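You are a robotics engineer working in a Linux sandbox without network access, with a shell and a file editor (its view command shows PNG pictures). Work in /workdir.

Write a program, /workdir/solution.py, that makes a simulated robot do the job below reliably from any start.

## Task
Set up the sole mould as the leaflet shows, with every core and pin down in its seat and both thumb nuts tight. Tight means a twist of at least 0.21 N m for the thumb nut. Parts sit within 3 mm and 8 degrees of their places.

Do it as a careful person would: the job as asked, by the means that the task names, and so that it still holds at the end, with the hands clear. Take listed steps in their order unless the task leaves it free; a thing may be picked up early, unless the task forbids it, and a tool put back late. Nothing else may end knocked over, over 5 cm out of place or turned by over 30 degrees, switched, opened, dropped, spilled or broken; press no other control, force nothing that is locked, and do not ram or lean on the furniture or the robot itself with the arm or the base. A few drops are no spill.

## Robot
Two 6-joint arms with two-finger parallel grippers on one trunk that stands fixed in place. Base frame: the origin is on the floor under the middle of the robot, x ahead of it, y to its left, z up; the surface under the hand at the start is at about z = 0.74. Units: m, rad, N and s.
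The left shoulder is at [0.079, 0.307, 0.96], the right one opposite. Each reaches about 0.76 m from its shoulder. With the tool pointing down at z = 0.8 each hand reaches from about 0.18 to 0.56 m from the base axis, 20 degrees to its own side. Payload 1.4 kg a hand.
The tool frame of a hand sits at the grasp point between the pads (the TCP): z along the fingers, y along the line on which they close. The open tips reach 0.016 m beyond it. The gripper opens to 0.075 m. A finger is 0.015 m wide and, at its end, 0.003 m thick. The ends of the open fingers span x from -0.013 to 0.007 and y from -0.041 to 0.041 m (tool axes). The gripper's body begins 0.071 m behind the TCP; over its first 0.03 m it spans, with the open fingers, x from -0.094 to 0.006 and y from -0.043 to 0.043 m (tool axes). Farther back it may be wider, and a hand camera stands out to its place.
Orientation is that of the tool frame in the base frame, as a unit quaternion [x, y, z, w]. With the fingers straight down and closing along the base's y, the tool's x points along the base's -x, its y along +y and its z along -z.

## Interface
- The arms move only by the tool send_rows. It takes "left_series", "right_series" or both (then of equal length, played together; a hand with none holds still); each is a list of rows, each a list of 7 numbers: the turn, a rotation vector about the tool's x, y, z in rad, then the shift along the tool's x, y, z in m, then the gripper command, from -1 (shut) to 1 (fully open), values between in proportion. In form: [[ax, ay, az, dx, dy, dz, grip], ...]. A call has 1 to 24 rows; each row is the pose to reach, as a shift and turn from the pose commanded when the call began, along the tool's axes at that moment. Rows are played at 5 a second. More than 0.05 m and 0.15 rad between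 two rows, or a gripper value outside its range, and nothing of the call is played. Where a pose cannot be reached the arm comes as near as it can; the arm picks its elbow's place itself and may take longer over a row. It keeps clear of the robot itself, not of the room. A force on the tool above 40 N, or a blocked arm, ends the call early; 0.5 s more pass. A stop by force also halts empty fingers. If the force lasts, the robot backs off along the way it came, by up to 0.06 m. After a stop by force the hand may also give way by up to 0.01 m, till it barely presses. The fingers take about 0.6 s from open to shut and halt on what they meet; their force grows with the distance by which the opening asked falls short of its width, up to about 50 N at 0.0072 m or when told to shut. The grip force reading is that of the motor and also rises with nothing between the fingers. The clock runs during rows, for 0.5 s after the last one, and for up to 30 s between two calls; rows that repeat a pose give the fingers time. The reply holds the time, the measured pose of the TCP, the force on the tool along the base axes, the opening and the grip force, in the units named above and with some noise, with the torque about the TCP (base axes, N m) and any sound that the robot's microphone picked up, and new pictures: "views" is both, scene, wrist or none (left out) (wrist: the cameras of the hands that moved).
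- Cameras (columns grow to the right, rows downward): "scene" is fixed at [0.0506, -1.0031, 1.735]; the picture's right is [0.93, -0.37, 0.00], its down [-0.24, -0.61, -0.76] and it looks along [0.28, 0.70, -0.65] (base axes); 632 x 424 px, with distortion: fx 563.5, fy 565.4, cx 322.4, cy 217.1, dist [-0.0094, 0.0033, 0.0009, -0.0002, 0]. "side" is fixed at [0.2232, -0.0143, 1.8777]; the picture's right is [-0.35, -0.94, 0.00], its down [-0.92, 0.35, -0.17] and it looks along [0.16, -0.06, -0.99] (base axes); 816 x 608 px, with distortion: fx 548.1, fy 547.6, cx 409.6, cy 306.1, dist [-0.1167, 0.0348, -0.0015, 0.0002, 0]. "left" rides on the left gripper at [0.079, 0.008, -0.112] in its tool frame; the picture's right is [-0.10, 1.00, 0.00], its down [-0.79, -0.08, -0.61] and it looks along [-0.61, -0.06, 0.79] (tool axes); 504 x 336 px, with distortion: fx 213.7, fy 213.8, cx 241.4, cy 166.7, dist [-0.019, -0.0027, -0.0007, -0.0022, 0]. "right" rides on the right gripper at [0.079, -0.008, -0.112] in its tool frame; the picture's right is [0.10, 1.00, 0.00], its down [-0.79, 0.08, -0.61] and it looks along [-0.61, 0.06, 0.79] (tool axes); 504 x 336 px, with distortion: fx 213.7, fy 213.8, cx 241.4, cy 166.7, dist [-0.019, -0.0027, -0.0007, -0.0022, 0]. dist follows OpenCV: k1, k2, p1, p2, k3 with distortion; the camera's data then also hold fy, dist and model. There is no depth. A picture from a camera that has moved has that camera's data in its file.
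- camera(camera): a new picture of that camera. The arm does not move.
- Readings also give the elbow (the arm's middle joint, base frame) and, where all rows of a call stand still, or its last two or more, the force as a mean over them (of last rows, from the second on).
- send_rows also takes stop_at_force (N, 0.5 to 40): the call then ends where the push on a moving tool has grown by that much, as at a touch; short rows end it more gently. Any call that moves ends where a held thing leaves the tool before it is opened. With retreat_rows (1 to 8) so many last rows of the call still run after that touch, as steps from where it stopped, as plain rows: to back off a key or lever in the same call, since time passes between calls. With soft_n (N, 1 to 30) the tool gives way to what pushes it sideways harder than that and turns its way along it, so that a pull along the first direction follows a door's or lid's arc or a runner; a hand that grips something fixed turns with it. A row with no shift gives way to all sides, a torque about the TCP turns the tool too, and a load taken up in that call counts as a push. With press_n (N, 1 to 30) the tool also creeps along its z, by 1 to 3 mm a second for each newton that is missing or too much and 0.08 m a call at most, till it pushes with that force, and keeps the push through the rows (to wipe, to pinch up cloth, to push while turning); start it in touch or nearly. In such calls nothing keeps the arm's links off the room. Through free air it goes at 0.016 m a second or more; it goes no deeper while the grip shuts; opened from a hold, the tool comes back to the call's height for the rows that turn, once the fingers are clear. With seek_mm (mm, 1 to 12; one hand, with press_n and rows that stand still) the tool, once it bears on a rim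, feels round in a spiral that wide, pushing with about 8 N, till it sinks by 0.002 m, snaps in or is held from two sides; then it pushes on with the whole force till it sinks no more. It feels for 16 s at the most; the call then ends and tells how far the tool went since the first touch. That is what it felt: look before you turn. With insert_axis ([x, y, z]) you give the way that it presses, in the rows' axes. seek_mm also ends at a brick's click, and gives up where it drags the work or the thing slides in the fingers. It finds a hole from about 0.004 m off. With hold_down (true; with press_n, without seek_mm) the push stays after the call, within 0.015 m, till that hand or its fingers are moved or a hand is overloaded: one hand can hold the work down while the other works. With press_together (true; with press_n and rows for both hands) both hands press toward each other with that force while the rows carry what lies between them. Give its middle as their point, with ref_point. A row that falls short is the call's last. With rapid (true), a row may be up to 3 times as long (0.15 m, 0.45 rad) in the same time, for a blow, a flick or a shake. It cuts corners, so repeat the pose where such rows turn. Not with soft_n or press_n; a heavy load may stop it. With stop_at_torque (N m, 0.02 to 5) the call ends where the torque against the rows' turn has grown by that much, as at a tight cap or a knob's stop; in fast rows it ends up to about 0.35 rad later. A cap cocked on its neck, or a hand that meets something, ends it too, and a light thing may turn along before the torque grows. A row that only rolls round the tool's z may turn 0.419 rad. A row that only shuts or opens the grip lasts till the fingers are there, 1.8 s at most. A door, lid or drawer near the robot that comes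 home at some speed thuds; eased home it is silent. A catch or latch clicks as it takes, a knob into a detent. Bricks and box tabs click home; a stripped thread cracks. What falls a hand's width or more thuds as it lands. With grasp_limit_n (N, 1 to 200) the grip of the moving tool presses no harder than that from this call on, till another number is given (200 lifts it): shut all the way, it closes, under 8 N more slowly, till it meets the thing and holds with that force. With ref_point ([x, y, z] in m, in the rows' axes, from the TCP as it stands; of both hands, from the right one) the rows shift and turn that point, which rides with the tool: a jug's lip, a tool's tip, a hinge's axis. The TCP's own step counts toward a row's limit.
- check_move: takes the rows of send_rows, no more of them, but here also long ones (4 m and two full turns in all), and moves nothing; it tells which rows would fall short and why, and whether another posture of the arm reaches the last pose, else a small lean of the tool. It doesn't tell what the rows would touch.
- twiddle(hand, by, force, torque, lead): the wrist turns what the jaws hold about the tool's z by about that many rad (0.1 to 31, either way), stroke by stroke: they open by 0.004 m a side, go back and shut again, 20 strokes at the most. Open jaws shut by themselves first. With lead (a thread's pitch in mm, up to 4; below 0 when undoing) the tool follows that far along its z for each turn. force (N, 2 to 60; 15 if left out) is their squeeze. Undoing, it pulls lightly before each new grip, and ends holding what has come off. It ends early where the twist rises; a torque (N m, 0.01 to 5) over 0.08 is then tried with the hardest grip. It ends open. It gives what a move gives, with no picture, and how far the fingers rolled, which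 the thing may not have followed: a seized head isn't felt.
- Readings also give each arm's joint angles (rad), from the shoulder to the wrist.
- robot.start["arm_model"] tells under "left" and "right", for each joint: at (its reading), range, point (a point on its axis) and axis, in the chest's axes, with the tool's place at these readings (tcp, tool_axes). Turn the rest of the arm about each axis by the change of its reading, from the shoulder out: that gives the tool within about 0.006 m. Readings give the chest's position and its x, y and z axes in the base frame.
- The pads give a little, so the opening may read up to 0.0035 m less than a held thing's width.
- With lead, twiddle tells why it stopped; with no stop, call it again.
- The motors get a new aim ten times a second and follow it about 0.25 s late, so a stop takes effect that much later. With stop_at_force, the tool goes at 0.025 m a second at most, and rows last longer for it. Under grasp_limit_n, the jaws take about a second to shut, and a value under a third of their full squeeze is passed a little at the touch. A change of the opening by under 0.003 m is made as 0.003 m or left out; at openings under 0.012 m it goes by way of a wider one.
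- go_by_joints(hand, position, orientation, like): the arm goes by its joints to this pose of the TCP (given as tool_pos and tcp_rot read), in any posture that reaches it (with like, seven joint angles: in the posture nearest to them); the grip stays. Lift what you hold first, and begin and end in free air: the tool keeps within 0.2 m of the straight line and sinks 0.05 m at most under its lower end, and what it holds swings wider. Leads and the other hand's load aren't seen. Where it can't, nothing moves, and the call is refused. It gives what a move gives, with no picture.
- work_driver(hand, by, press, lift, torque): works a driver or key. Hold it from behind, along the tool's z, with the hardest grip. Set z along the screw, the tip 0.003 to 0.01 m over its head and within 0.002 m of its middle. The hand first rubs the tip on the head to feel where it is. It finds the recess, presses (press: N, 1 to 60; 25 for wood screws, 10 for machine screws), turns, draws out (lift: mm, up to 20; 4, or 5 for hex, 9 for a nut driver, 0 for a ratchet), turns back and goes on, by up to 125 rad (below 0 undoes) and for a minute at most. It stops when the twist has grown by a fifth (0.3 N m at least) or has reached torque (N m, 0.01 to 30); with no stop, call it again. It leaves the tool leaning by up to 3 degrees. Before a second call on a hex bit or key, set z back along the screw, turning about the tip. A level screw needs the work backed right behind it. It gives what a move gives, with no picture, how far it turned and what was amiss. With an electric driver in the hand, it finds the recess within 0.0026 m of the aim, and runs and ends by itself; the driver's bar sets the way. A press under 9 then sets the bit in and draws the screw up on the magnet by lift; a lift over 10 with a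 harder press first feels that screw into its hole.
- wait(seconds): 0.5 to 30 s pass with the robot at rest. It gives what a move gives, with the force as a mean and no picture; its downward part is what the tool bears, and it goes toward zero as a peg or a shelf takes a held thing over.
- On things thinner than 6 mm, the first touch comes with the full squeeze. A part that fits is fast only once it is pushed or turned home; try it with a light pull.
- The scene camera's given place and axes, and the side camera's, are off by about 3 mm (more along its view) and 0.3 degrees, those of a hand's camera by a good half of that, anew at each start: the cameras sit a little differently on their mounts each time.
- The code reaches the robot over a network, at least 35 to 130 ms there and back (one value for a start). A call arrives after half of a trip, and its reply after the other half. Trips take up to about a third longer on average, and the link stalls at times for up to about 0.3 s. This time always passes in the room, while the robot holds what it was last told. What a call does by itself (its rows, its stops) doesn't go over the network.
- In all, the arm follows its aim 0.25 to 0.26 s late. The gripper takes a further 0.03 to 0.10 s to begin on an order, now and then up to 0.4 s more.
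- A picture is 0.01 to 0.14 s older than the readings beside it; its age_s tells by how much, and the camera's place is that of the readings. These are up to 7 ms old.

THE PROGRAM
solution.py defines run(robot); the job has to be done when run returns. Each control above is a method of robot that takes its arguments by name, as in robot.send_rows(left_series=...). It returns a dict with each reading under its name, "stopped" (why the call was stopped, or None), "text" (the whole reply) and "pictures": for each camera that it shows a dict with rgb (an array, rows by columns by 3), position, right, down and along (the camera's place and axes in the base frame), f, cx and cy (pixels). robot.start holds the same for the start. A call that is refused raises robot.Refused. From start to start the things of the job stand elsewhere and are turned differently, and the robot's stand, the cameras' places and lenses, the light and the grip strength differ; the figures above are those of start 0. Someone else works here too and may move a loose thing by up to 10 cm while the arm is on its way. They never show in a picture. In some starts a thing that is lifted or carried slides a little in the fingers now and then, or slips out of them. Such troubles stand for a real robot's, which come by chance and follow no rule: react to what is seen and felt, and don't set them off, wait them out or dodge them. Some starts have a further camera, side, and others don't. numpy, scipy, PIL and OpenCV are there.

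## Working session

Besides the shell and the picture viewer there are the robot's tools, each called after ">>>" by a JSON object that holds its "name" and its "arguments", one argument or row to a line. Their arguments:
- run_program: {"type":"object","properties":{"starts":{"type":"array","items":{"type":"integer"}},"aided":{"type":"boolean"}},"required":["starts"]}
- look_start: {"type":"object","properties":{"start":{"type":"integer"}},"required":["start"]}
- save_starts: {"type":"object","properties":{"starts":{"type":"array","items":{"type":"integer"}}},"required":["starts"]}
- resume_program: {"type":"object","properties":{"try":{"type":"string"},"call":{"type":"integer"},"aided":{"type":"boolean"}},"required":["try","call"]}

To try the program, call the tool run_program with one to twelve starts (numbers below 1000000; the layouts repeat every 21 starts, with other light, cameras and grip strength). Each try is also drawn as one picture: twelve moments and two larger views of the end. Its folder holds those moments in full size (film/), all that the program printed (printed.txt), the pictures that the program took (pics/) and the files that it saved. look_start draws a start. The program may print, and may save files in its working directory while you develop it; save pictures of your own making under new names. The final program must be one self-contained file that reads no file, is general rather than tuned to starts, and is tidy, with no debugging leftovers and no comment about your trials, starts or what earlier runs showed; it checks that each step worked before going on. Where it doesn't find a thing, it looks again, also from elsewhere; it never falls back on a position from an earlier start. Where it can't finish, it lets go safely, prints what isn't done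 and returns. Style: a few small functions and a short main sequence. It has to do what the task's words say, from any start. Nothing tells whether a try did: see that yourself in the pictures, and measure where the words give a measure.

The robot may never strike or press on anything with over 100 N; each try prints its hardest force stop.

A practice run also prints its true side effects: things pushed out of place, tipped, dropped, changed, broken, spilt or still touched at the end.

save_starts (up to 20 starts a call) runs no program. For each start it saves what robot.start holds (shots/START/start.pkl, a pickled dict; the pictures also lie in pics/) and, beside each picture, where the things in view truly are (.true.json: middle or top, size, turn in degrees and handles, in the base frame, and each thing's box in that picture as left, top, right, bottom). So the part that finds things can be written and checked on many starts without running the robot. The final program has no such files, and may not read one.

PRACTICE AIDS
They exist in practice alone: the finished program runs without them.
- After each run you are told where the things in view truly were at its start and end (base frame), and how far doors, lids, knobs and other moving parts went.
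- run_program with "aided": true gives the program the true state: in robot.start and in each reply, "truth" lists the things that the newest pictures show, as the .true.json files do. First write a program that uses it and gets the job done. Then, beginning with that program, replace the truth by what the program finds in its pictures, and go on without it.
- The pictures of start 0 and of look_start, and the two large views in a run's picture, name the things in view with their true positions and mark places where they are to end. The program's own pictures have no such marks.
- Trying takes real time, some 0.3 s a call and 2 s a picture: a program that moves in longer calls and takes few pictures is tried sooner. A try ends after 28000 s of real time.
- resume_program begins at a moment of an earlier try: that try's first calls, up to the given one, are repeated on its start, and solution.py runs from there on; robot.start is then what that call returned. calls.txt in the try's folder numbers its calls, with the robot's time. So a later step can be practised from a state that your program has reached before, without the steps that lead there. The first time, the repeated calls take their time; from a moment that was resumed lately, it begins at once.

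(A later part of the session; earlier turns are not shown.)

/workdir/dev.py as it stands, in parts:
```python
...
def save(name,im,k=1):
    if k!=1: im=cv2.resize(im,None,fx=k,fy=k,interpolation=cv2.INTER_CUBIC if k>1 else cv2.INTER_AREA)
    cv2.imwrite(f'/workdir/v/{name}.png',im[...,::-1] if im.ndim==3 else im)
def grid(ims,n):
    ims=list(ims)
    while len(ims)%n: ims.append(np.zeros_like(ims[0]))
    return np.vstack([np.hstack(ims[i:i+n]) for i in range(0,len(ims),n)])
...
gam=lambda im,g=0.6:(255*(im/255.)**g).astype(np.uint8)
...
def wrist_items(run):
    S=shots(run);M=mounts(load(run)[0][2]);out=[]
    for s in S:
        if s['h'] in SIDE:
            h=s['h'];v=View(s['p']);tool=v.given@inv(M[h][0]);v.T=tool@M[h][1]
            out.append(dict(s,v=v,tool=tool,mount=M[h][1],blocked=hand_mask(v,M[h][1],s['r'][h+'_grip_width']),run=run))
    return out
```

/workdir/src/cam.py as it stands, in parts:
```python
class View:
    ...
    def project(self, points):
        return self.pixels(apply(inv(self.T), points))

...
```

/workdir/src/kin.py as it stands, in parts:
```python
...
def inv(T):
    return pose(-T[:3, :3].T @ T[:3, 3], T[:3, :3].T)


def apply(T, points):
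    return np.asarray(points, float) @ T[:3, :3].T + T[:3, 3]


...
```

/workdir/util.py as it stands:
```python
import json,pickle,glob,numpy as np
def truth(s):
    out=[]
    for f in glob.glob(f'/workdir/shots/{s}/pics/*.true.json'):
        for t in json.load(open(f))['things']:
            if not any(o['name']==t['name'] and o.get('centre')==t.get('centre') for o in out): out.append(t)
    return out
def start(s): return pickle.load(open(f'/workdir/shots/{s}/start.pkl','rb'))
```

```bash
cd /workdir; cat src/kin.py src/cam.py src/edges.py src/hand.py src/log.py
```

```text
import time

import cv2
import numpy as np
from scipy import ndimage
from scipy.optimize import least_squares
from scipy.spatial.transform import Rotation

UP = np.array([0.0, 0.0, 1.0])
DEG = np.pi / 180


def rot(v):
    return cv2.Rodrigues(np.asarray(v, float))[0]


def rotvec(R):
    return Rotation.from_matrix(R).as_rotvec()


def pose(p=(0, 0, 0), R=np.eye(3)):
    T = np.eye(4)
    T[:3, :3], T[:3, 3] = R, p
    return T


def inv(T):
    return pose(-T[:3, :3].T @ T[:3, 3], T[:3, :3].T)


def apply(T, points):
    return np.asarray(points, float) @ T[:3, :3].T + T[:3, 3]


def tool_turn(heading, lean):
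    """Tool axes with level jaws: the fingers lean from straight down toward the heading."""
    return rot([0, 0, heading]) @ rot([0, np.pi - lean, 0])


SIDE = {"left": 1, "right": -1}
UPPER, FORE, FORE_BEND = 0.264, np.hypot(0.245, 0.06), np.arctan2(0.06, 0.245)
LINKS = np.array([[0.06, 0.3, 0.96], [0.02, 0, 0], [0, 0, UPPER], [0.245, 0, 0.06], [0.074, 0, 0], [0, 0, 0]])
AXES = np.eye(3)[[2, 1, 1, 1, 2, 0]]
FLANGE = pose([0.1663, 0, -0.044], rot([0, np.pi / 2, 0]))
Q_MIN = np.array([-2.0, -1.5, -1.3, -1.535, -1.535, -2.059])
Q_MAX = np.array([2.0, 2.05, 1.48, 1.535, 1.535, 2.059])


def joints_from_reading(hand, angles):
    a, s = angles, SIDE[hand]
    return np.array([-s * a[0], a[1], a[3] - np.pi / 2, a[4], s * (a[5] - np.pi / 2), -s * a[6]])


def joint_frames(hand, q):
    T, frames = np.eye(4), []
    for link, axis, angle in zip(LINKS * [1, SIDE[hand], 1], AXES, q):
        T = T @ pose(link, rot(axis * angle))
        frames.append(T)
    return frames


def forward(hand, q):
    return joint_frames(hand, q)[-1] @ FLANGE


def inverse(hand, T):
    """Joint angles for a tool pose, or None where it is out of reach."""
    W = T @ inv(FLANGE)
    p = W[:3, 3] - LINKS[0] * [1, SIDE[hand], 1]
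    yaw = np.arctan2(p[1], p[0])
    R = rot([0, 0, -yaw]) @ W[:3, :3]
    pitch = np.arctan2(-R[2, 0], R[0, 0])
    r = np.hypot(p[0], p[1]) - LINKS[1, 0] - LINKS[4, 0] * np.cos(pitch)
    z = p[2] + LINKS[4, 0] * np.sin(pitch)
    c = (r * r + z * z - UPPER ** 2 - FORE ** 2) / (2 * UPPER * FORE)
    if abs(c) > 1:
        return None
    bend = np.arccos(c)
    shoulder = np.arctan2(r, z) - np.arctan2(FORE * np.sin(bend), UPPER + FORE * c)
    elbow = bend - np.pi / 2 + FORE_BEND
    q = np.array([yaw, shoulder, elbow, pitch - shoulder - elbow, np.arcsin(R[1, 0]), np.arctan2(-R[1, 2], R[1, 1])])
    return q if np.all(q > Q_MIN) and np.all(q < Q_MAX) else None


def jacobian(hand, q, point):
    """Columns: how each joint shifts a point that rides with the tool, and turns the tool."""
    frames = joint_frames(hand, q)
    axes = np.array([T[:3, :3] @ axis for T, axis in zip(frames, AXES)])
    return np.vstack([np.cross(axes, point - np.array(frames)[:, :3, 3]).T, axes.T])


def read_joints(hand, reply):
    """The joint angles, refined by the finer readings of the tool and the elbow."""
    q = joints_from_reading(hand, reply[hand + "_joint angles"])
    T, elbow = forward(hand, q), joint_frames(hand, q)[2][:3, 3]
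    turn = rotvec(Rotation.from_quat(reply[hand + "_tcp_rot"]).as_matrix() @ T[:3, :3].T)
    A = np.vstack([np.eye(6), jacobian(hand, q, T[:3, 3]), jacobian(hand, q, elbow)[:3] * [1, 1, 0, 0, 0, 0]])
    b = np.r_[np.zeros(6), reply[hand + "_tool_pos"] - T[:3, 3], turn, reply[hand + "_elbow"] - elbow]
    weight = np.repeat([1, 1, 5, 1, 5], 3)
    return q + np.linalg.lstsq(A * weight[:, None], b * weight, rcond=None)[0]


class View:
    """A picture with its lens and the pose of its camera."""

    def __init__(self, picture, T=None):
        self.rgb = np.ascontiguousarray(picture["rgb"], np.uint8)
        self.smooth = cv2.GaussianBlur(np.float32(self.rgb), (0, 0), 0.6)
        self.f = np.array([picture["f"], picture.get("fy", picture["f"])])
        self.c = np.array([picture["cx"], picture["cy"]])
        self.dist = np.array(picture.get("dist", np.zeros(5)), float)
        axes = np.array([picture["right"], picture["down"], picture["along"]]).T
        self.given = pose(picture["position"], Rotation.from_matrix(axes).as_matrix())
        self.T = self.given if T is None else T

    def pixels(self, local):
        """Pixels of points given in the camera's frame."""
        xy = np.clip(local[..., :2] / np.maximum(local[..., 2:], 1e-3), -2, 2)
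        x, y = xy[..., 0], xy[..., 1]
        r2 = x * x + y * y
        k1, k2, p1, p2, k3 = self.dist
        radial = 1 + r2 * (k1 + r2 * (k2 + r2 * k3))
        u = x * radial + 2 * p1 * x * y + p2 * (r2 + 2 * x * x)
        v = y * radial + p1 * (r2 + 2 * y * y) + 2 * p2 * x * y
        return np.stack([u, v], -1) * self.f + self.c

    def project(self, points):
        return self.pixels(apply(inv(self.T), points))

    def rays(self, pixels):
        K = np.array([[self.f[0], 0, self.c[0]], [0, self.f[1], self.c[1]], [0, 0, 1]])
        xy = cv2.undistortPoints(np.asarray(pixels, float).reshape(-1, 1, 2), K, self.dist)[:, 0]
        return np.c_[xy, np.ones(len(xy))] @ self.T[:3, :3].T

    def on_level(self, pixels, z):
        d, o = self.rays(pixels), self.T[:3, 3]
        return o + d * (z - o[2]) / d[:, 2:]


def resample(points, step=0.0015):
    """A closed outline with evenly spaced points."""
    p = np.vstack([points, points[:1]])
    s = np.r_[0, np.cumsum(np.linalg.norm(np.diff(p, axis=0), axis=1))]
    at = np.linspace(0, s[-1], int(s[-1] / step), endpoint=False)
    return np.stack([np.interp(at, s, p[:, k]) for k in (0, 1)], 1)


def curve(mm, per=6):
    """A smooth closed outline along control points in millimetres."""
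    p = np.reshape(mm, (-1, 2)) / 1000
    t = np.arange(per)[:, None, None] / per
    weights = [(1 - t) ** 3, 3 * t ** 3 - 6 * t ** 2 + 4, -3 * t ** 3 + 3 * t ** 2 + 3 * t + 1, t ** 3]
    return sum(w / 6 * np.roll(p, 1 - k, 0) for k, w in enumerate(weights)).swapaxes(0, 1).reshape(-1, 2)


def circle(radius, centre=(0, 0), count=32):
    a = np.arange(count) * 2 * np.pi / count
    return np.c_[np.cos(a), np.sin(a)] * radius + centre[:2]


def box(width, length, corner, count=40):
    arcs = circle(corner, count=16)
    out = []
    for k, sign in enumerate(([1, 1], [-1, 1], [-1, -1], [1, -1])):
        out.append(arcs[np.arange(4 * k, 4 * k + 5) % 16] + np.multiply(sign, [width / 2 - corner, length / 2 - corner]))
    return np.vstack([np.vstack([a, np.linspace(a[-1], b[0], count)[1:-1]]) for a, b in zip(out, out[1:] + out[:1])])


def mirrored(outline):
    return (outline * [-1, 1])[::-1]


def lifted(outline, z):
    return np.c_[outline, np.full(len(outline), z)]


class Shape:
    """A part as a stack of layers: (outlines, bottom, top, ink, walls). The ink is a mix of colours that is
    higher inside the outlines than outside; without walls only the rim of the top face is looked for."""

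    def __init__(self, *layers):
        self.layers = layers
        rows = []
        for index, (outlines, bottom, top, ink, walls) in enumerate(layers):
            for line in outlines:
                along = lifted(np.roll(line, -1, 0) - np.roll(line, 1, 0), 0) / 2
                out = np.cross(along, UP) / np.linalg.norm(along, axis=1)[:, None]
                up, before, after = UP + 0 * out, out + np.roll(out, 1, 0), out + np.roll(out, -1, 0)
                kinds = [(top, along, up, -up, out)]
                if walls:
                    kinds = [(top, along, up, out, out + up), (bottom, along, -up, out, out - up)]
                    kinds += [(bottom + (top - bottom) * (k + 0.5) / 7, up * (top - bottom) / 7, before, after, out)
                              for k in range(7)]
                for z, *vectors in kinds:
                    rows.append(np.hstack([lifted(line, z), *vectors, ink + 0 * out, np.full((len(line), 1), index)]))
        self.samples = np.vstack(rows)

    def cover(self, view, T, mask=None, skip=None):
        """Marks the pixels that the part covers."""
        mask = np.zeros(view.rgb.shape[:2], np.uint8) if mask is None else mask
        for index, (outlines, bottom, top, _, _) in enumerate(self.layers):
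            if index != skip and top > bottom:
                for z in np.linspace(bottom, top, 9):
                    polygons = [view.project(apply(T, lifted(line, z))) for line in outlines]
                    cv2.fillPoly(mask, [np.int32(p * 8) for p in polygons], 1, shift=3)
        return mask

    def visible(self, view, T):
        """Indices of the samples that lie on the part's contour in this view."""
        s = self.samples
        eye = apply(inv(T), view.T[:3, 3]) - s[:, :3]
        index = np.flatnonzero(((eye * s[:, 6:9]).sum(1) > 0) != ((eye * s[:, 9:12]).sum(1) > 0))
        if sum(layer[4] for layer in self.layers) > 1:
            pixels = view.project(apply(T, s[index, :3]))
            hidden = np.zeros(len(index), bool)
            for k in range(len(self.layers)):
                hidden |= (s[index, 18] == k) & (lookup(self.cover(view, T, skip=k), pixels) > 0)
            index = index[~hidden]
        return index

    def edges(self, view, T):
        """Rows of point, step along the edge, outward direction and ink, in the base frame."""
        s = self.samples[self.visible(view, T)]
        return np.hstack([apply(T, s[:, :3]), s[:, 3:6] @ T[:3, :3].T, s[:, 12:15] @ T[:3, :3].T, s[:, 15:18]])


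def lookup(image, pixels, outside=1):
    u, v = np.rint(pixels[..., 0]).astype(int), np.rint(pixels[..., 1]).astype(int)
    inside = (u >= 3) & (v >= 3) & (u < image.shape[1] - 3) & (v < image.shape[0] - 3)
    return np.where(inside, image[v * inside, u * inside], outside)


def grown(mask, pixels):
    return cv2.dilate(mask, cv2.getStructuringElement(cv2.MORPH_ELLIPSE, (2 * pixels + 1,) * 2))


def edge_pixels(view, edges):
    """Pixel, outward normal and length in pixels of each edge sample."""
    at = view.project(edges[:, :3])
    step = (view.project(edges[:, :3] + edges[:, 3:6] * 0.1) - at) * 10
    length = np.linalg.norm(step, axis=1) + 1e-9
    normal = step[:, ::-1] * [1, -1] / length[:, None]
    out = view.project(edges[:, :3] + edges[:, 6:9] * 1e-4) - at
    return at, normal * np.sign((normal * out).sum(1))[:, None], length


def find_edges(view, at, normal, ink, reach, blocked):
    """Offset along each normal to where the ink falls off most, and how clear that edge is."""
    offsets = np.arange(-reach - 1.5, reach + 1.6, 0.5)
    line = np.float32(at[:, None] + normal[:, None] * offsets[:, None])
    colours = cv2.remap(view.smooth, line[..., 0], line[..., 1], cv2.INTER_CUBIC, borderMode=cv2.BORDER_REPLICATE)
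    level = (colours * ink[:, None]).sum(2)
    fall = level[:, :-4] - level[:, 4:]
    clear = fall / (colours.mean(2)[:, 2:-2] + 25)
    peak = (fall[:, 1:-1] >= fall[:, :-2]) & (fall[:, 1:-1] > fall[:, 2:]) & (lookup(blocked, line[:, 3:-3]) == 0)
    offsets, clear = offsets[3:-3], np.where(peak, clear[:, 1:-1], 0)
    best = np.argmax(clear / (1 + (offsets / reach) ** 2), 1)
    rows = np.arange(len(at))
    a, b, c = (fall[rows, best + k] for k in range(3))
    shift = np.clip(0.25 * (a - c) / np.minimum(a - 2 * b + c, -1e-6), -0.25, 0.25)
    return offsets[best] + shift, np.clip((clear[rows, best] - 0.03) / 0.09, 0, 1)


def moved(edges, T):
    return np.hstack([apply(T, edges[:, :3]), edges[:, 3:6] @ T[:3, :3].T, edges[:, 6:9] @ T[:3, :3].T, edges[:, 9:]])


def twist(x, centre):
    """The motion of a shift x[:3] and a turn x[3:] about a centre."""
    R = rot(x[3:])
    return pose(centre + x[:3] - R @ centre, R)


def fit_edges(view, edges, blocked, centre, spread, reaches=(8, 5, 3, 2, 2), x=None):
    """Moves the edges onto the picture. The columns of spread are the motions to be expected.
    Gives the motion, the share of the contour that matches, its length in pixels and its information."""
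    spread = np.diag(spread) if np.ndim(spread) == 1 else spread
    x = np.zeros(spread.shape[1]) if x is None else x
    share, length, info = 0.0, 0.0, np.zeros((6, 6))
    edges = edges[apply(inv(view.T), edges[:, :3])[:, 2] > 0.03]
    for reach in reaches:
        now = moved(edges, twist(spread @ x, centre))
        at, normal, size = edge_pixels(view, now)
        use = lookup(blocked, at) == 0
        if use.sum() < 6:
            return np.eye(4), 0.0, 0.0, info
        now, at, normal, size = now[use], at[use], normal[use], np.minimum(size[use], 4)
        offset, clear = find_edges(view, at, normal, now[:, 9:], reach, blocked)
        J = np.stack([((view.project(apply(twist(d, centre), now[:, :3])) - at) * normal).sum(1)
                      for d in np.eye(6) * 1e-5], 1) * 1e5
        A, dx = J @ spread, 0 * x
        for width in (reach, reach / 2, reach / 4):
            weight = size * clear / (1 + ((offset - A @ dx) / width) ** 2) ** 2
            dx = np.linalg.solve(A.T * weight @ A + np.eye(len(x)), A.T @ (weight * offset) - x)
        x = x + dx
        length = float(np.sum(size * (clear > 0.2) * (np.abs(offset - A @ dx) < 0.9)))
        share, info = length / size.sum(), J.T * weight @ J
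    return twist(spread @ x, centre), share, length, info


def search_edges(view, edges, blocked, centre, spread, tries=3000, keep=6):
    """Like fit_edges, from farther off: many motions are scored and the best ones refined."""
    spread = np.diag(spread) if np.ndim(spread) == 1 else spread
    at, normal, size = edge_pixels(view, edges)
    near = np.flatnonzero(np.all(np.abs(at - view.c) < view.c + 30, 1) & (apply(inv(view.T), edges[:, :3])[:, 2] > 0.03))
    if len(near) < 6:
        return np.eye(4), 0.0, 0.0, np.zeros((6, 6))
    near = near[::len(near) // 150 + 1]
    guesses = np.random.default_rng(0).uniform(-2, 2, (tries, spread.shape[1]))
    guesses[0] = 0
    motions = guesses @ spread.T
    points = np.einsum("kij,nj->kni", Rotation.from_rotvec(motions[:, 3:]).as_matrix(), edges[near, :3] - centre)
    at = view.project(points + centre + motions[:, None, :3])
    soft = cv2.GaussianBlur(view.smooth, (0, 0), 1.5)
    inner, outer = (cv2.remap(soft, np.float32(at + k * normal[near]), None, cv2.INTER_LINEAR) for k in (-2, 2))
    fall = ((inner - outer) * edges[near, 9:]).sum(2) / ((inner + outer).mean(2) / 2 + 25)
    score = (np.clip(fall, -0.05, 0.15) * (lookup(blocked, at) == 0)).sum(1)
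    fits = [fit_edges(view, edges, blocked, centre, spread, (6, 4, 3, 2, 2), guesses[k]) for k in np.argsort(-score)[:keep]]
    return max(fits, key=lambda fit: fit[1] * fit[2])


BRIGHT, DARK = np.full(3, 1 / 3), np.full(3, -1 / 3)
WARM, NOT_GREEN, RED = np.array([0.7, 0, -0.7]), np.array([0.9, -1.2, 0.3]), np.array([1.0, -0.3, 0])
FINGER = np.array([[-45.5, 0, -45], [-17.7, 0, 0.4], [-4.45, 0, 15.1], [5.9, 0, 15.25], [6.95, 2.3, 14.75],
                   [7.1, 7.1, -12.55], [7.35, 21.95, -49]]) / 1000


def finger_edges(opening):
    rows = []
    for side in (1, -1):
        corners = (FINGER + [0, opening / 2, 0]) * [1, side, 1]
        outward = [[0, -side, 0]] * 3 + [UP] + [[0, side, 0]] * 2
        for a, b, out, count in zip(corners, corners[1:], outward, (12, 6, 3, 2, 10, 16)):
            rows += [np.r_[a + (b - a) * (k + 0.5) / count, (b - a) / count, out, DARK] for k in range(count)]
    return np.array(rows)


def hand_mask(view, mount, opening):
    """The pixels that a hand covers in its own camera."""
    mask = np.zeros(view.rgb.shape[:2], np.uint8)
    root = np.array([[0.007, 0.027, -0.064], [-0.06, 0.027, -0.075], [-0.07, 0, -0.075]])
    finger = np.vstack([FINGER, root]) + [0, opening / 2, 0]
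    body = np.array([[0.007, opening / 2 + 0.027, -0.06], [0, 0.05, -0.073], [-0.06, 0.06, -0.075], [0, 0.05, -0.11]])
    for points in (finger[1:6], finger[[0, 1, 5, 6, 7, 8, 9]], np.vstack([body, body * [1, -1, 1]])):
        for side in (1, -1):
            pixels = view.pixels(apply(inv(mount), points * [1, side, 1]))
            cv2.fillConvexPoly(mask, cv2.convexHull(np.int32(np.rint(pixels))), 1)
    return grown(mask, 2)


import pickle


class Logged:
    def __init__(self, robot):
        self._r = robot
        self.start = robot.start
        self.Refused = robot.Refused
        self._f = open("log.pkl", "wb")
        self.count = 0
        self.note("start", {}, robot.start)

    def note(self, name, args, reply=None):
        pickle.dump((name, args, reply, self.count), self._f)
        self._f.flush()

    def __getattr__(self, name):
        fn = getattr(self._r, name)

        def call(**args):
            reply = fn(**args)
            self.count += 1
            self.note(name, args, reply)
            return reply
        return call
```

```bash
cd /workdir; cat dev.py exp/ba.py exp/plate.py exp/base.py
```

```text
import sys,os,glob,json,pickle
sys.path.insert(0,'/workdir')
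from util import *
for _f in ('kin','cam','edges','hand'):
    exec(open(f'/workdir/src/{_f}.py').read())
np.set_printoptions(suppress=True,linewidth=200,precision=4)
def ortho(v,T,xr,yr,res):
    xs=np.arange(xr[0],xr[1],res);ys=np.arange(yr[1],yr[0],-res)
    X,Y=np.meshgrid(xs,ys)
    uv=v.project(apply(T,np.stack([X,Y,0*X],-1))).astype(np.float32)
    return cv2.remap(v.rgb,uv[...,0],uv[...,1],cv2.INTER_CUBIC)
def save(name,im,k=1):
    if k!=1: im=cv2.resize(im,None,fx=k,fy=k,interpolation=cv2.INTER_CUBIC if k>1 else cv2.INTER_AREA)
    cv2.imwrite(f'/workdir/v/{name}.png',im[...,::-1] if im.ndim==3 else im)
def grid(ims,n):
    ims=list(ims)
    while len(ims)%n: ims.append(np.zeros_like(ims[0]))
    return np.vstack([np.hstack(ims[i:i+n]) for i in range(0,len(ims),n)])
def load(run):
    f=open(glob.glob(f'/workdir/runs/{run}*/log.pkl')[0],'rb');L=[]
    while True:
        try: L.append(pickle.load(f))
        except Exception: return L
def shots(run):
    """wrist shots with the last readings"""
    out=[];last=None
    for n,a,r,c in load(run):
        if r and 'left_tool_pos' in r: last=r
        if r and r.get('pictures'):
            for h,p in r['pictures'].items(): out.append(dict(h=h,p=p,r=last,c=c,truth=r.get('truth')))
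    return out
gam=lambda im,g=0.6:(255*(im/255.)**g).astype(np.uint8)

def draw(v,E,k=3,blocked=None,g=0.7,col=(255,0,0),im=None):
    if im is None: im=cv2.resize(gam(v.rgb,g),None,fx=k,fy=k,interpolation=cv2.INTER_CUBIC)
    at=v.project(E[:,:3])
    if blocked is not None: at=at[lookup(blocked,at)==0]
    for u in np.rint((at+0.5)*k-0.5).astype(int):
        if 0<=u[0]<im.shape[1] and 0<=u[1]<im.shape[0]: im[u[1]:u[1]+1+(k>3),u[0]:u[0]+1+(k>3)]=col
    return im
MOUNT={'left':pose([0.079,0.0078,-0.1123],rot([-0.4964,-0.5476,1.6016])),'right':pose([0.079,-0.0078,-0.1123],rot([-0.5335,-0.484,1.4154]))}
def mounts(st):
    out={}
    for h in SIDE:
        T=forward(h,joints_from_reading(h,st['arm_model'][h]['at']));v=View(st['pictures'][h]);G=inv(T)@v.given;v.T=G
        b=np.zeros(v.rgb.shape[:2],np.uint8);b[232:]=1
        C,sh,ln,_=fit_edges(v,finger_edges(0.075),b,G[:3,3],[.002]*3+[.003]*3,(14,10,6,3,2,2))
        out[h]=(G,inv(C)@G)
    return out
def wrist_items(run):
    S=shots(run);M=mounts(load(run)[0][2]);out=[]
    for s in S:
        if s['h'] in SIDE:
            h=s['h'];v=View(s['p']);tool=v.given@inv(M[h][0]);v.T=tool@M[h][1]
            out.append(dict(s,v=v,tool=tool,mount=M[h][1],blocked=hand_mask(v,M[h][1],s['r'][h+'_grip_width']),run=run))
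    return out
from dev import *
def ba(items,build,theta,sig_theta,reaches,free=None,verbose=True,reg=None):
    """items: dicts with v (view), blocked, group (id), centre, spread, T. build(theta,item,idx)->edges in world (before correction).
    groups share a pose correction."""
    theta=np.array(theta,float);th0=theta.copy()
    G={}
    for it in items: G.setdefault(it['group'],it.get('x',np.zeros(it['spread'].shape[1])))
    for reach in reaches:
        nt=len(theta);H=np.diag(1/np.array(sig_theta)**2*np.ones(nt));g=-H@(theta-th0)
        if reg is not None: H=H+reg;g=g-reg@(theta-th0)
        models=[build(theta)]+[build(theta+d) for d in np.eye(nt)*0.01]
        blocks={};res=[]
        for it in items:
            v=it['v'];x=G[it['group']];C=twist(it['spread']@x,it['centre'])
            E0,idx=models[0](it,C,None)
            at,nr,size=edge_pixels(v,E0);use=(lookup(it['blocked'],at)==0)&(apply(inv(v.T),E0[:,:3])[:,2]>0.03)
            if use.sum()<6: continue
            idx=idx[use];E0=E0[use];at=at[use];nr=nr[use];size=np.minimum(size[use],4)
            off,cl=find_edges(v,at,nr,E0[:,9:],reach,it['blocked'])
            w=size*cl/(1+(off/(reach/2.5))**2)**2*it.get('w',1)
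            Jp=np.stack([((v.project(apply(twist(d,it['centre']),E0[:,:3]))-at)*nr).sum(1) for d in np.eye(6)*1e-5],1)*1e5@it['spread']
            Jt=np.stack([((v.project(m(it,C,idx))-at)*nr).sum(1) for m in models[1:]],1)*100
            b=blocks.setdefault(it['group'],[np.eye(len(x)),np.zeros((len(x),nt)),-x.copy()])
            b[0]+=Jp.T*w@Jp;b[1]+=Jp.T*w@Jt;b[2]+=Jp.T@(w*off);H+=Jt.T*w@Jt;g+=Jt.T@(w*off)
            res.append(np.abs(off[cl>0.3]));it['share']=np.mean((cl>0.2)&(np.abs(off)<0.9));it['med']=np.median(np.abs(off[cl>0.3]))
        for b in blocks.values():
            K=np.linalg.inv(b[0]);H-=b[1].T@K@b[1];g-=b[1].T@K@b[2]
        dt=np.linalg.solve(H,g);theta+=dt
        for k,b in blocks.items(): G[k]=G[k]+np.linalg.solve(b[0],b[2]-b[1]@dt)
        if verbose: print(reach,'median',np.median(np.concatenate(res)).round(3),'step',np.abs(dt).max().round(3))
    for it in items: it['x']=G[it['group']];it['C']=twist(it['spread']@it['x'],it['centre'])
    return theta,np.sqrt(np.diag(np.linalg.inv(H)))
def shape_model(shape):
    def f(it,C,idx):
        sh=shape[it['kind']] if isinstance(shape,dict) else shape
        T=C@it['T']
        if idx is None: return sh.edges(it['v'],T),sh.visible(it['v'],T)
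        return apply(T,sh.samples[idx,:3])
    return f
exec(open('exp/ba.py').read())
px=np.array([(361,866),(400,859),(440,836),(470,798),(484,750),(486,700),(483,640),(487,570),(491,490),(500,455),(512,420),(517,360),(515,295),(497,250),(455,210),(400,182),(330,168),(280,173),(240,200),(215,250),(207,320),(207,390),(214,430),(230,480),(235,550),(242,590),(252,630),(246,670),(238,720),(242,770),(262,816),(305,853)])
C0=resample((px-[84,537.5])*[1,-1]/4*0.992,9.5)
t=np.roll(C0,-1,0)-np.roll(C0,1,0);N0=t[:,::-1]*[1,-1]/np.linalg.norm(t,axis=1)[:,None]
th0=np.r_[279,255.5,68.7,13.4-5.6,20,4.2,-18.5,7,-24,7.7,58,4.5,0.3,np.zeros(len(C0))+0.5]
def mk(th):
    W,Ln,cx,py,pdx,pr,sy,sr,by,br,rl,rw,hz=th[:13]/1000
    sole=curve(C0+N0*th[13:,None],4)
    holes=[circle(pr,(cx+pdx,py),12),circle(pr,(cx-pdx,py),12),circle(sr,(cx,sy),16)]
    run=resample(box(0.021,0.0045,0.0003),0.0015)*[(rl/2-0.008)/0.021,rw/0.0045]+[rl/4+0.004,by]
    return Shape(([box(W,Ln,0.009)],0,0,NOT_GREEN,False),([sole,mirrored(sole),run,mirrored(run)],hz,hz,DARK,False),(holes+[mirrored(h) for h in holes]+[circle(br,(0,by),16)],0,0,DARK,False))
if __name__=='__main__':
    PT=pose([0.579,-0.05,0.7765],rot([0,0,-np.pi/2]));sh=mk(th0)
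    items=[]
    for it in wrist_items('004'):
        v=it['v'];c=it['tool'][:3,3]
        C,s,l,_=search_edges(v,sh.edges(v,PT),it['blocked'],c,[.004]*3+[.04]*3,6000,10)
        print(it['c'],it['h'][0],round(s,2),int(l),np.round((apply(inv(C),c)-c)*1000,1),np.round(it['tool'][:3,:3].T@rotvec(inv(C)[:3,:3])/DEG,1))
        if s>0.5 and l>300:
            v.T=inv(C)@v.T;items.append(dict(it,T=PT,group=len(items),centre=c,spread=np.diag([.01]*3+[.05]*3)))
    pickle.dump(items,open('exp/plate_items.pkl','wb'))


class A:
    def __init__(s, robot, hand):
        s.r, s.h, s.grip = robot, hand, 1.0
        s.cmd = None

    def jump(s, T):
        s.cmd = T
        s.r.note("cmd", dict(hand=s.h, T=T))
        return s.r.go_by_joints(hand=s.h, position=T[:3, 3].tolist(), orientation=Rotation.from_matrix(T[:3, :3]).as_quat().tolist())

    def play(s, Ts, **kw):
        rows = []
        for T in Ts:
            D = inv(s.cmd) @ T
            rows.append([*rotvec(D[:3, :3]), *D[:3, 3], s.grip])
        s.cmd = Ts[-1]
        s.r.note("cmd", dict(hand=s.h, T=s.cmd))
        return s.r.send_rows(**{s.h + "_series": np.array(rows).tolist()}, **kw)

    def line(s, T, step=0.03, hold=0, **kw):
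        w = rotvec(T[:3, :3] @ s.cmd[:3, :3].T)
        d = T[:3, 3] - s.cmd[:3, 3]
        n = int(max(np.linalg.norm(w) / 0.13, np.linalg.norm(d) / step)) + 1
        Ts = [pose(s.cmd[:3, 3] + d * k / n, rot(w * k / n) @ s.cmd[:3, :3]) for k in range(1, n + 1)] + [T] * hold
        for i in range(0, len(Ts), 24):
            r = s.play(Ts[i:i + 24], **kw)
            if r["stopped"]:
                print("STOP", r["text"])
                break
        return r

    def shot(s, tag=""):
        s.r.note("shot", dict(hand=s.h, tag=tag))
        return s.r.camera(camera=s.h)


def P(x, y, z, heading, lean):
    return pose([x, y, z], tool_turn(heading * DEG, lean * DEG))


def jmove(s, q1, hold=0, speed=1.0):
    q0 = s.q
    n = 1
    while True:
        Ts = [forward(s.h, q0 + (q1 - q0) * (0.5 - 0.5 * np.cos(np.pi * k / n))) for k in range(n + 1)]
        D = [inv(a) @ b for a, b in zip(Ts, Ts[1:])]
        if all(np.linalg.norm(d[:3, 3]) < 0.045 * speed and np.linalg.norm(rotvec(d[:3, :3])) < 0.3 * speed for d in D):
            break
        n += 1
    Ts = Ts[1:] + [Ts[-1]] * hold
    for i in range(0, len(Ts), 24):
        r = s.play(Ts[i:i + 24], rapid=True)
        if r["stopped"] or "out of reach" in r["text"]:
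            print("STOP", r["text"][-400:])
            s.jump(Ts[-1])
            break
    s.q = q1
    return r


def jplay(s, qs):
    r = s.play([forward(s.h, q) for q in qs], rapid=True)
    s.q = qs[-1]
    if r["stopped"] or "out of reach" in r["text"]:
        print("STOP", r["text"][-400:])
        s.jump(forward(s.h, s.q))
    return r


def rand_pose(rng, hand, c, r, z, lean=(-30, 42), margin=-1.0):
    while True:
        T = P(c[0] + rng.uniform(-r, r), c[1] + rng.uniform(-r, r), rng.uniform(*z), rng.uniform(-150, 150), rng.uniform(*lean))
        q = inverse(hand, T)
        if q is not None and q[2] > margin and abs(q[3]) < 1.42 and abs(q[5]) < 1.95:
            return q
```

View /workdir/start0/pics/000_side.png

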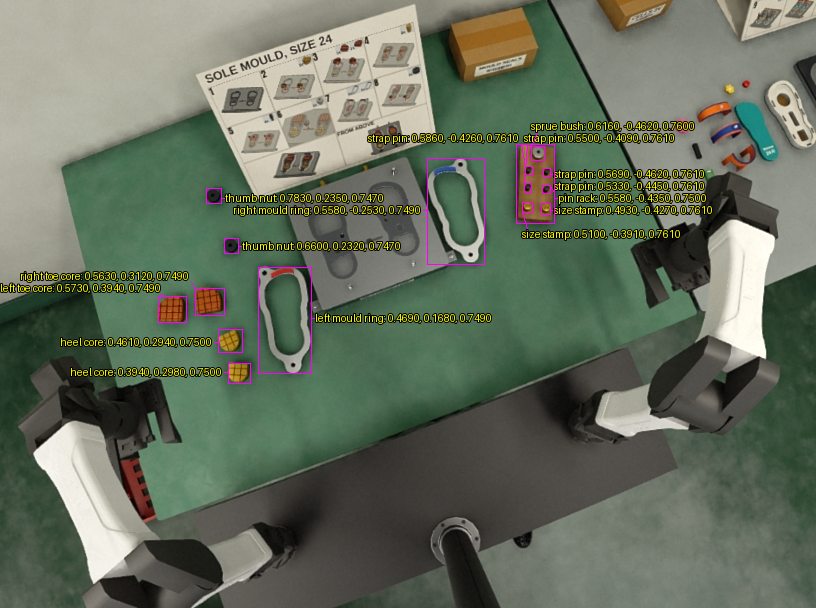

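View /workdir/start0/pics/000_scene.png

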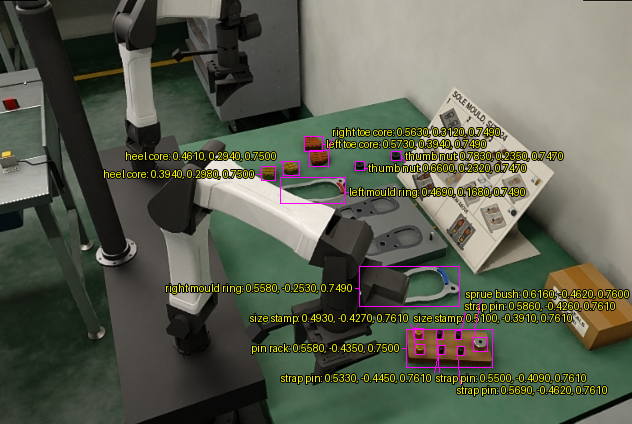

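```bash
cd /workdir; cat util.py exp/e1.py exp/e2.py exp/plate2.py; cat shots/0/pics/*side.true.json | head -c 3000
```

```text
import json,pickle,glob,numpy as np
def truth(s):
    out=[]
    for f in glob.glob(f'/workdir/shots/{s}/pics/*.true.json'):
        for t in json.load(open(f))['things']:
            if not any(o['name']==t['name'] and o.get('centre')==t.get('centre') for o in out): out.append(t)
    return out
def start(s): return pickle.load(open(f'/workdir/shots/{s}/start.pkl','rb'))


def run(robot):
    robot = Logged(robot)
    L, R = A(robot, "left"), A(robot, "right")
    t0 = time.time()
    print(L.jump(P(0.35, 0.35, 0.92, 0, 0))["text"])
    print(R.jump(P(0.35, -0.35, 0.92, 0, 0))["text"])
    r = L.line(P(0.40, 0.30, 0.85, 0, 0)); print(r["text"], r.keys())
    r = L.shot(); print(r["text"], r.keys())
    print(time.time() - t0)
    # joint steps
    for arm, T0 in ((L, P(0.55, 0.1, 0.88, -20, 30)),):
        arm.line(T0, hold=3)
        q0 = inverse(arm.h, T0)
        for j in range(6):
            for a in (0.005, 0.01, 0.02, 0.03, 0.04, 0.035, 0.03, 0.02, 0.01, 0, -0.01, -0.02, 0):
                q = q0.copy(); q[j] += a
                arm.play([forward(arm.h, q)] * 2)
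        for k in range(3):
            r = robot.wait(seconds=2)
        print(r["text"])
    print(time.time() - t0)
    for p in [(0.55, 0.02, 0.9, -20, 25), (0.6, 0.0, 0.92, -25, 45), (0.62, 0.02, 0.83, 0, 44), (0.53, 0.02, 0.82, 0, 20), (0.53, -0.1, 0.83, -20, 38),
              (0.5, 0.02, 0.88, 80, 0), (0.5, 0.03, 0.83, 85, -15), (0.47, 0.02, 0.83, -30, 8), (0.45, 0.0, 0.95, -30, 15), (0.66, 0.08, 0.95, -15, 58),
              (0.57, 0.31, 0.80, 0, 10), (0.57, 0.39, 0.80, 90, 0), (0.46, 0.3, 0.79, 0, -10), (0.42, 0.3, 0.80, 90, -20), (0.66, 0.23, 0.79, 0, 32), (0.5, 0.17, 0.84, 90, -20), (0.5, 0.17, 0.83, 0, -5)]:
        if inverse("left", P(*p)) is None:
            print("no", p); continue
        L.line(P(*p), hold=2); L.shot()
    L.line(P(0.33, 0.3, 0.88, 0, 0))
    for g in (1, 0.3, -0.4, -1):
        L.grip = g
        L.play([L.cmd] * 4); L.shot("fingers")
    for p in [(0.55, -0.12, 0.9, 20, 25), (0.62, -0.1, 0.92, 20, 45), (0.64, -0.12, 0.83, 0, 35), (0.53, -0.12, 0.82, 0, 8), (0.59, 0.02, 0.83, 30, 38),
              (0.56, -0.12, 0.88, -85, 0), (0.58, -0.12, 0.83, -95, -20), (0.56, -0.05, 0.82, 25, 22), (0.47, -0.12, 0.83, 0, -3), (0.69, -0.13, 0.93, 10, 55), (0.68, -0.15, 0.85, 10, 42),
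              (0.56, -0.25, 0.84, -90, -15), (0.56, -0.25, 0.84, 0, 6), (0.5, -0.41, 0.81, 0, -5), (0.55, -0.43, 0.81, -25, 30), (0.58, -0.44, 0.81, 90, 0), (0.56, -0.43, 0.82, -120, -20)]:
        if inverse("right", P(*p)) is None:
            print("no", p); continue
        R.line(P(*p), hold=2); R.shot()
    R.line(P(0.33, -0.3, 0.88, 0, 0))
    for g in (1, 0.3, -0.4, -1):
        R.grip = g
        R.play([R.cmd] * 4); R.shot("fingers")
    # the hands look at each other
    R.grip = -0.4
    R.line(P(0.42, -0.08, 0.88, 0, 20)); L.grip = 1
    L.line(P(0.37, 0.1, 0.9, -90, 40), hold=2); L.shot("other")
    robot.camera(camera="side"); robot.camera(camera="scene")
    print(time.time() - t0)


def run(robot):
    robot = Logged(robot)
    rng = np.random.default_rng(int(robot.start["left_tool_pos"][0] * 1e4))
    truth = robot.start["truth"]
    band = np.array([6, 30, 20, 22, 18, 16]) / 1000
    arms = [A(robot, "left"), A(robot, "right")]
    for s in arms:
        s.home = P(0.3, 0.38 * SIDE[s.h], 0.92, 0, 0)
        s.jump(s.home); s.q = inverse(s.h, s.cmd)
    for s in arms:
        sg = SIDE[s.h]
        for k in range(18):
            q = rand_pose(rng, s.h, (0.55, -0.05 + 0.03 * sg), 0.08, (0.845, 0.9))
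            d = rng.choice([-1, 1], 6); d[1] = 1; d[2] = -1 if k % 2 else 1
            jmove(s, s.q - [0, 0.1, 0, 0, 0, 0])
            jmove(s, q - d * 0.06)
            mode = k % 3
            if mode == 0:
                qs = [q - d * 0.06 * (1 - a) + d * band * a for a in (0.3, 0.6, 0.85, 1, 1, 1)]
            elif mode == 1:
                qs = [q - d * 0.06 * (1 - a) + d * band * a for a in (0.3, 0.5, 0.6, 0.7, 0.8, 0.87, 0.92, 0.96, 0.98, 1, 1, 1)]
            else:
                qs = [q - d * 0.03, q, q] + [q + d * band * a * (-1) ** i for i, a in enumerate(np.linspace(1.7, 0.6, 16))] + [q, q]
            r = jplay(s, qs)
            print(s.h[0], mode, np.round((read_joints(s.h, r) - q) * 1000 * (d if mode < 2 else 1)).astype(int), d)
            s.shot("plate")
        for t in truth:
            if t["centre"][1] * sg > 0.1 and t["name"] not in ("strap pin", "size stamp", "thumb nut", "leaflet"):
                for k in range(6 if "ring" in t["name"] or "rack" in t["name"] else 3):
                    q = rand_pose(rng, s.h, t["centre"], 0.05 if "ring" in t["name"] or "rack" in t["name"] else 0.01, (0.81, 0.85), (-35, 25))
                    jmove(s, s.q - [0, 0.12, 0, 0, 0, 0])
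                    jmove(s, q - [0, 0.12, 0, 0, 0, 0])
                    jmove(s, q, 2)
                    s.shot(t["name"])
        jmove(s, inverse(s.h, s.home))
__name__='x'
exec(open('exp/plate.py').read())
PT=pose([0.579,-0.05,0.7765],rot([0,0,-np.pi/2]));sh=mk(th0)
items=[]
for run in ('004','005_start2','005_start9','005_start32'):
    for it in wrist_items(run):
        v=it['v'];c=it['tool'][:3,3]
        C,s,l,_=search_edges(v,sh.edges(v,PT),it['blocked'],c,[.004]*3+[.04]*3,6000,10)
        if s>0.6 and l>450:
            v.T=inv(C)@v.T;it.pop('p');items.append(dict(it,T=PT,group=len(items),centre=c,spread=np.diag([.03]*3+[.1]*3)))
nw=len(items)
for s in range(40):
    d=start(s)
    for c in('side','scene'):
        v=View(d['pictures'][c]);b=np.zeros(v.rgb.shape[:2],np.uint8)
        C,sc,l,_=fit_edges(v,sh.edges(v,PT),b,v.T[:3,3],[.003]*3+[.003]*3)
        if sc>0.7 and len(items)<nw+50: items.append(dict(v=v,blocked=b,T=PT,group=len(items),centre=v.T[:3,3],spread=np.diag([.003]*3+[.003]*3),w=0.3))
print(nw,len(items))
def build(th):
    sh=mk(th[:-3]);f=shape_model(sh);D=pose(th[-3:]/1000)
    return lambda it,C,idx:f(it,C if 'h' in it else C@D,idx)
t0=np.r_[th0,0,0,0]
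th,sd=ba(items,build,t0,np.r_[np.full(len(th0),2),9,9,9],(6,4,3,2,2,1.5))
print(th[:13].round(2),th[-3:],sd[:13].round(2),sd[-3:])
print((C0+N0*th[13:-3,None]).round(1).ravel().tolist())
np.save('exp/plate_th.npy',th)
PT2=pose(th[-3:]/1000)@PT
out=[]
acc=0;wsum=0
for it in items[:nw]:
    v=it['v'];v.T=pose(th[-3:]/1000)@inv(it['C'])@v.T
    out.append(dict(run=it['run'],h=it['h'],c=it['c'],tool=it['tool'],true=v.T@inv(it['mount']),share=it['share']))
    for sg in (1,-1):
        X,Y=np.meshgrid(np.arange(-0.015,0.145,0.0002)*sg,np.arange(0.13,-0.11,-0.0002));P=apply(PT2,np.stack([X,Y,0*X],-1))
        uv=v.project(P).astype(np.float32);im=cv2.remap(v.rgb,uv[...,0],uv[...,1],cv2.INTER_CUBIC)
        d=v.T[:3,3]-P;r=np.linalg.norm(d,axis=2);w=(lookup(it['blocked'],uv)==0)*(d[...,2]/r)**6/r**4*(apply(inv(v.T),P)[...,2]>0.03)
        acc=acc+im*w[...,None];wsum=wsum+w
pickle.dump(out,open('exp/poses.pkl','wb'))
av=np.clip(acc/wsum[...,None]*1.6,0,255).astype(np.uint8);np.save('exp/plate_avg.npy',av)
av[::50,::5]=255,0,0;av[::5,25::50]=255,0,0;av[650,::3]=255,255,0;av[::3,75]=255,255,0
save('a',av)
{"time_s": 0.0, "things": [{"name": "heel core", "centre": [0.394, 0.298, 0.75], "size": [0.041, 0.038, 0.021], "yaw": -113.0, "tilt": 0, "foot_top_z": [0.74, 0.761], "box": [228, 363, 250, 383]}, {"name": "left toe core", "centre": [0.573, 0.394, 0.749], "size": [0.055, 0.054, 0.019], "yaw": -110.0, "tilt": 0, "foot_top_z": [0.74, 0.759], "box": [158, 296, 186, 322]}, {"name": "size stamp", "centre": [0.51, -0.391, 0.761], "size": [0.017, 0.017, 0.029], "yaw": -115.0, "tilt": 0, "foot_top_z": [0.746, 0.775], "box": [522, 202, 532, 212]}, {"name": "strap pin", "centre": [0.55, -0.409, 0.761], "size": [0.012, 0.012, 0.03], "yaw": -115.0, "tilt": 0, "foot_top_z": [0.746, 0.776], "box":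 [524, 183, 531, 192]}, {"name": "strap pin", "centre": [0.533, -0.445, 0.761], "size": [0.012, 0.012, 0.03], "yaw": -115.0, "tilt": 0, "foot_top_z": [0.746, 0.776], "box": [542, 185, 550, 193]}, {"name": "left mould ring", "centre": [0.469, 0.168, 0.749], "size": [0.102, 0.234, 0.018], "yaw": -100.0, "tilt": 0, "foot_top_z": [0.74, 0.758], "box": [258, 267, 311, 373]}, {"name": "heel core", "centre": [0.461, 0.294, 0.75], "size": [0.041, 0.038, 0.021], "yaw": -86.0, "tilt": 0, "foot_top_z": [0.74, 0.761], "box": [218, 329, 242, 352]}, {"name": "right toe core", "centre": [0.563, 0.312, 0.749], "size": [0.055, 0.054, 0.019], "yaw": -101.0, "tilt": 0, "foot_top_z": [0.74, 0.759], "box": [195, 288, 224, 315]}, {"name": "size stamp", "centre": [0.493, -0.427, 0.761], "size": [0.017, 0.017, 0.029], "yaw": -115.0, "tilt": 0, "foot_top_z": [0.746, 0.775], "box": [541, 203, 550, 214]}, {"name": "strap pin", "centre": [0.586, -0.426, 0.761], "size": [0.012, 0.012, 0.03], "yaw": -115.0, "tilt": 0, "foot_top_z": [0.746, 0.776], "box": [525, 166, 532, 175]}, {"name": "strap pin", "centre": [0.569, -0.462, 0.761], "size": [0.012, 0.012, 0.03], "yaw": -115.0, "tilt": 0, "foot_top_z": [0.746, 0.776], "box": [543, 168, 550, 176]}, {"name": "right mould ring", "centre": [0.558, -0.253, 0.749], "size": [0.103, 0.234, 0.018], "yaw": -97.0, "tilt": 0, "foot_top_z": [0.74, 0.758], "box": [427, 158, 484, 264]}, {"name": "sprue bush", "centre": [0.616, -0.462, 0.76], "size": [0.026, 0.026, 0.028], "yaw": -115.0, "tilt": 0, "foot_top_z": [0.746, 0.774], "box": [531, 146, 544, 160]}, {"name": "thumb nut", "centre": [0.66, 0.232, 0.747], "size": [0.03, 0.03, 0.015], "yaw": -95.0, "tilt": 0, "foot_top_z": [0.74, 0.755], "box": [224, 238, 238, 253]}, {"name": "thumb nut", "centre": [0.783, 0.235,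 0.747], "size": [0.03, 0.03, 0.015], "yaw": -55.0, "tilt": 0, "foot_top_z": [0.74, 0.755], "box": [206, 188, 221, 203]}, {"name": "pin rack", "centre": [0.558, -0.435, 0.75], "size": [0.074, 0.17, 0.02], "yaw": -115.0, "tilt": 0, "foot_top_z": [0.74, 0.76], "box": [516, 144, 554, 223]}]}
```

```bash
cd /workdir; cat > /tmp/a.py <<'E'
from dev import *
items=[]
for run in ('004','005_start2','005_start9','005_start32'):
    s=int(glob.glob(f'runs/{run}*')[0].split('start')[1]);tr=truth(s)
    for it in wrist_items(run):
        it.pop('p');it['tr']=tr;items.append(it)
pickle.dump(items,open('exp/all_items.pkl','wb'))
def crops(name,r,n=12):
    out=[]
    for i,it in enumerate(items):
        v=it['v']
        for t in it['tr']:
            if name in t['name']:
                l=apply(inv(v.T),t['centre']);u=v.project(np.array(t['centre']))
                if l[2]>0.05 and 50<u[0]<450 and 30<u[1]<250: out.append((np.linalg.norm(l),i,u,t['name']))
    out.sort(key=lambda o:o[0]);ims=[]
    for d,i,u,nm in out[:n]:
        R=int(r/d*214);im=cv2.getRectSubPix(items[i]['v'].rgb,(2*R,2*R),tuple(u))
        im=cv2.resize(gam(im,0.7),(300,300),interpolation=cv2.INTER_CUBIC);cv2.putText(im,f'{i} {nm[:5]} {d:.2f}',(3,14),0,0.5,(255,255,255));ims.append(im)
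    return ims
save('a',grid(crops('heel',0.045,10)+crops('toe',0.055,10),5))
save('b',grid(crops('rack',0.1,10)+crops('nut',0.04,5)+crops('bush',0.035,5),5))
E
python3 - < /tmp/a.py
```

```text
(no output)
```

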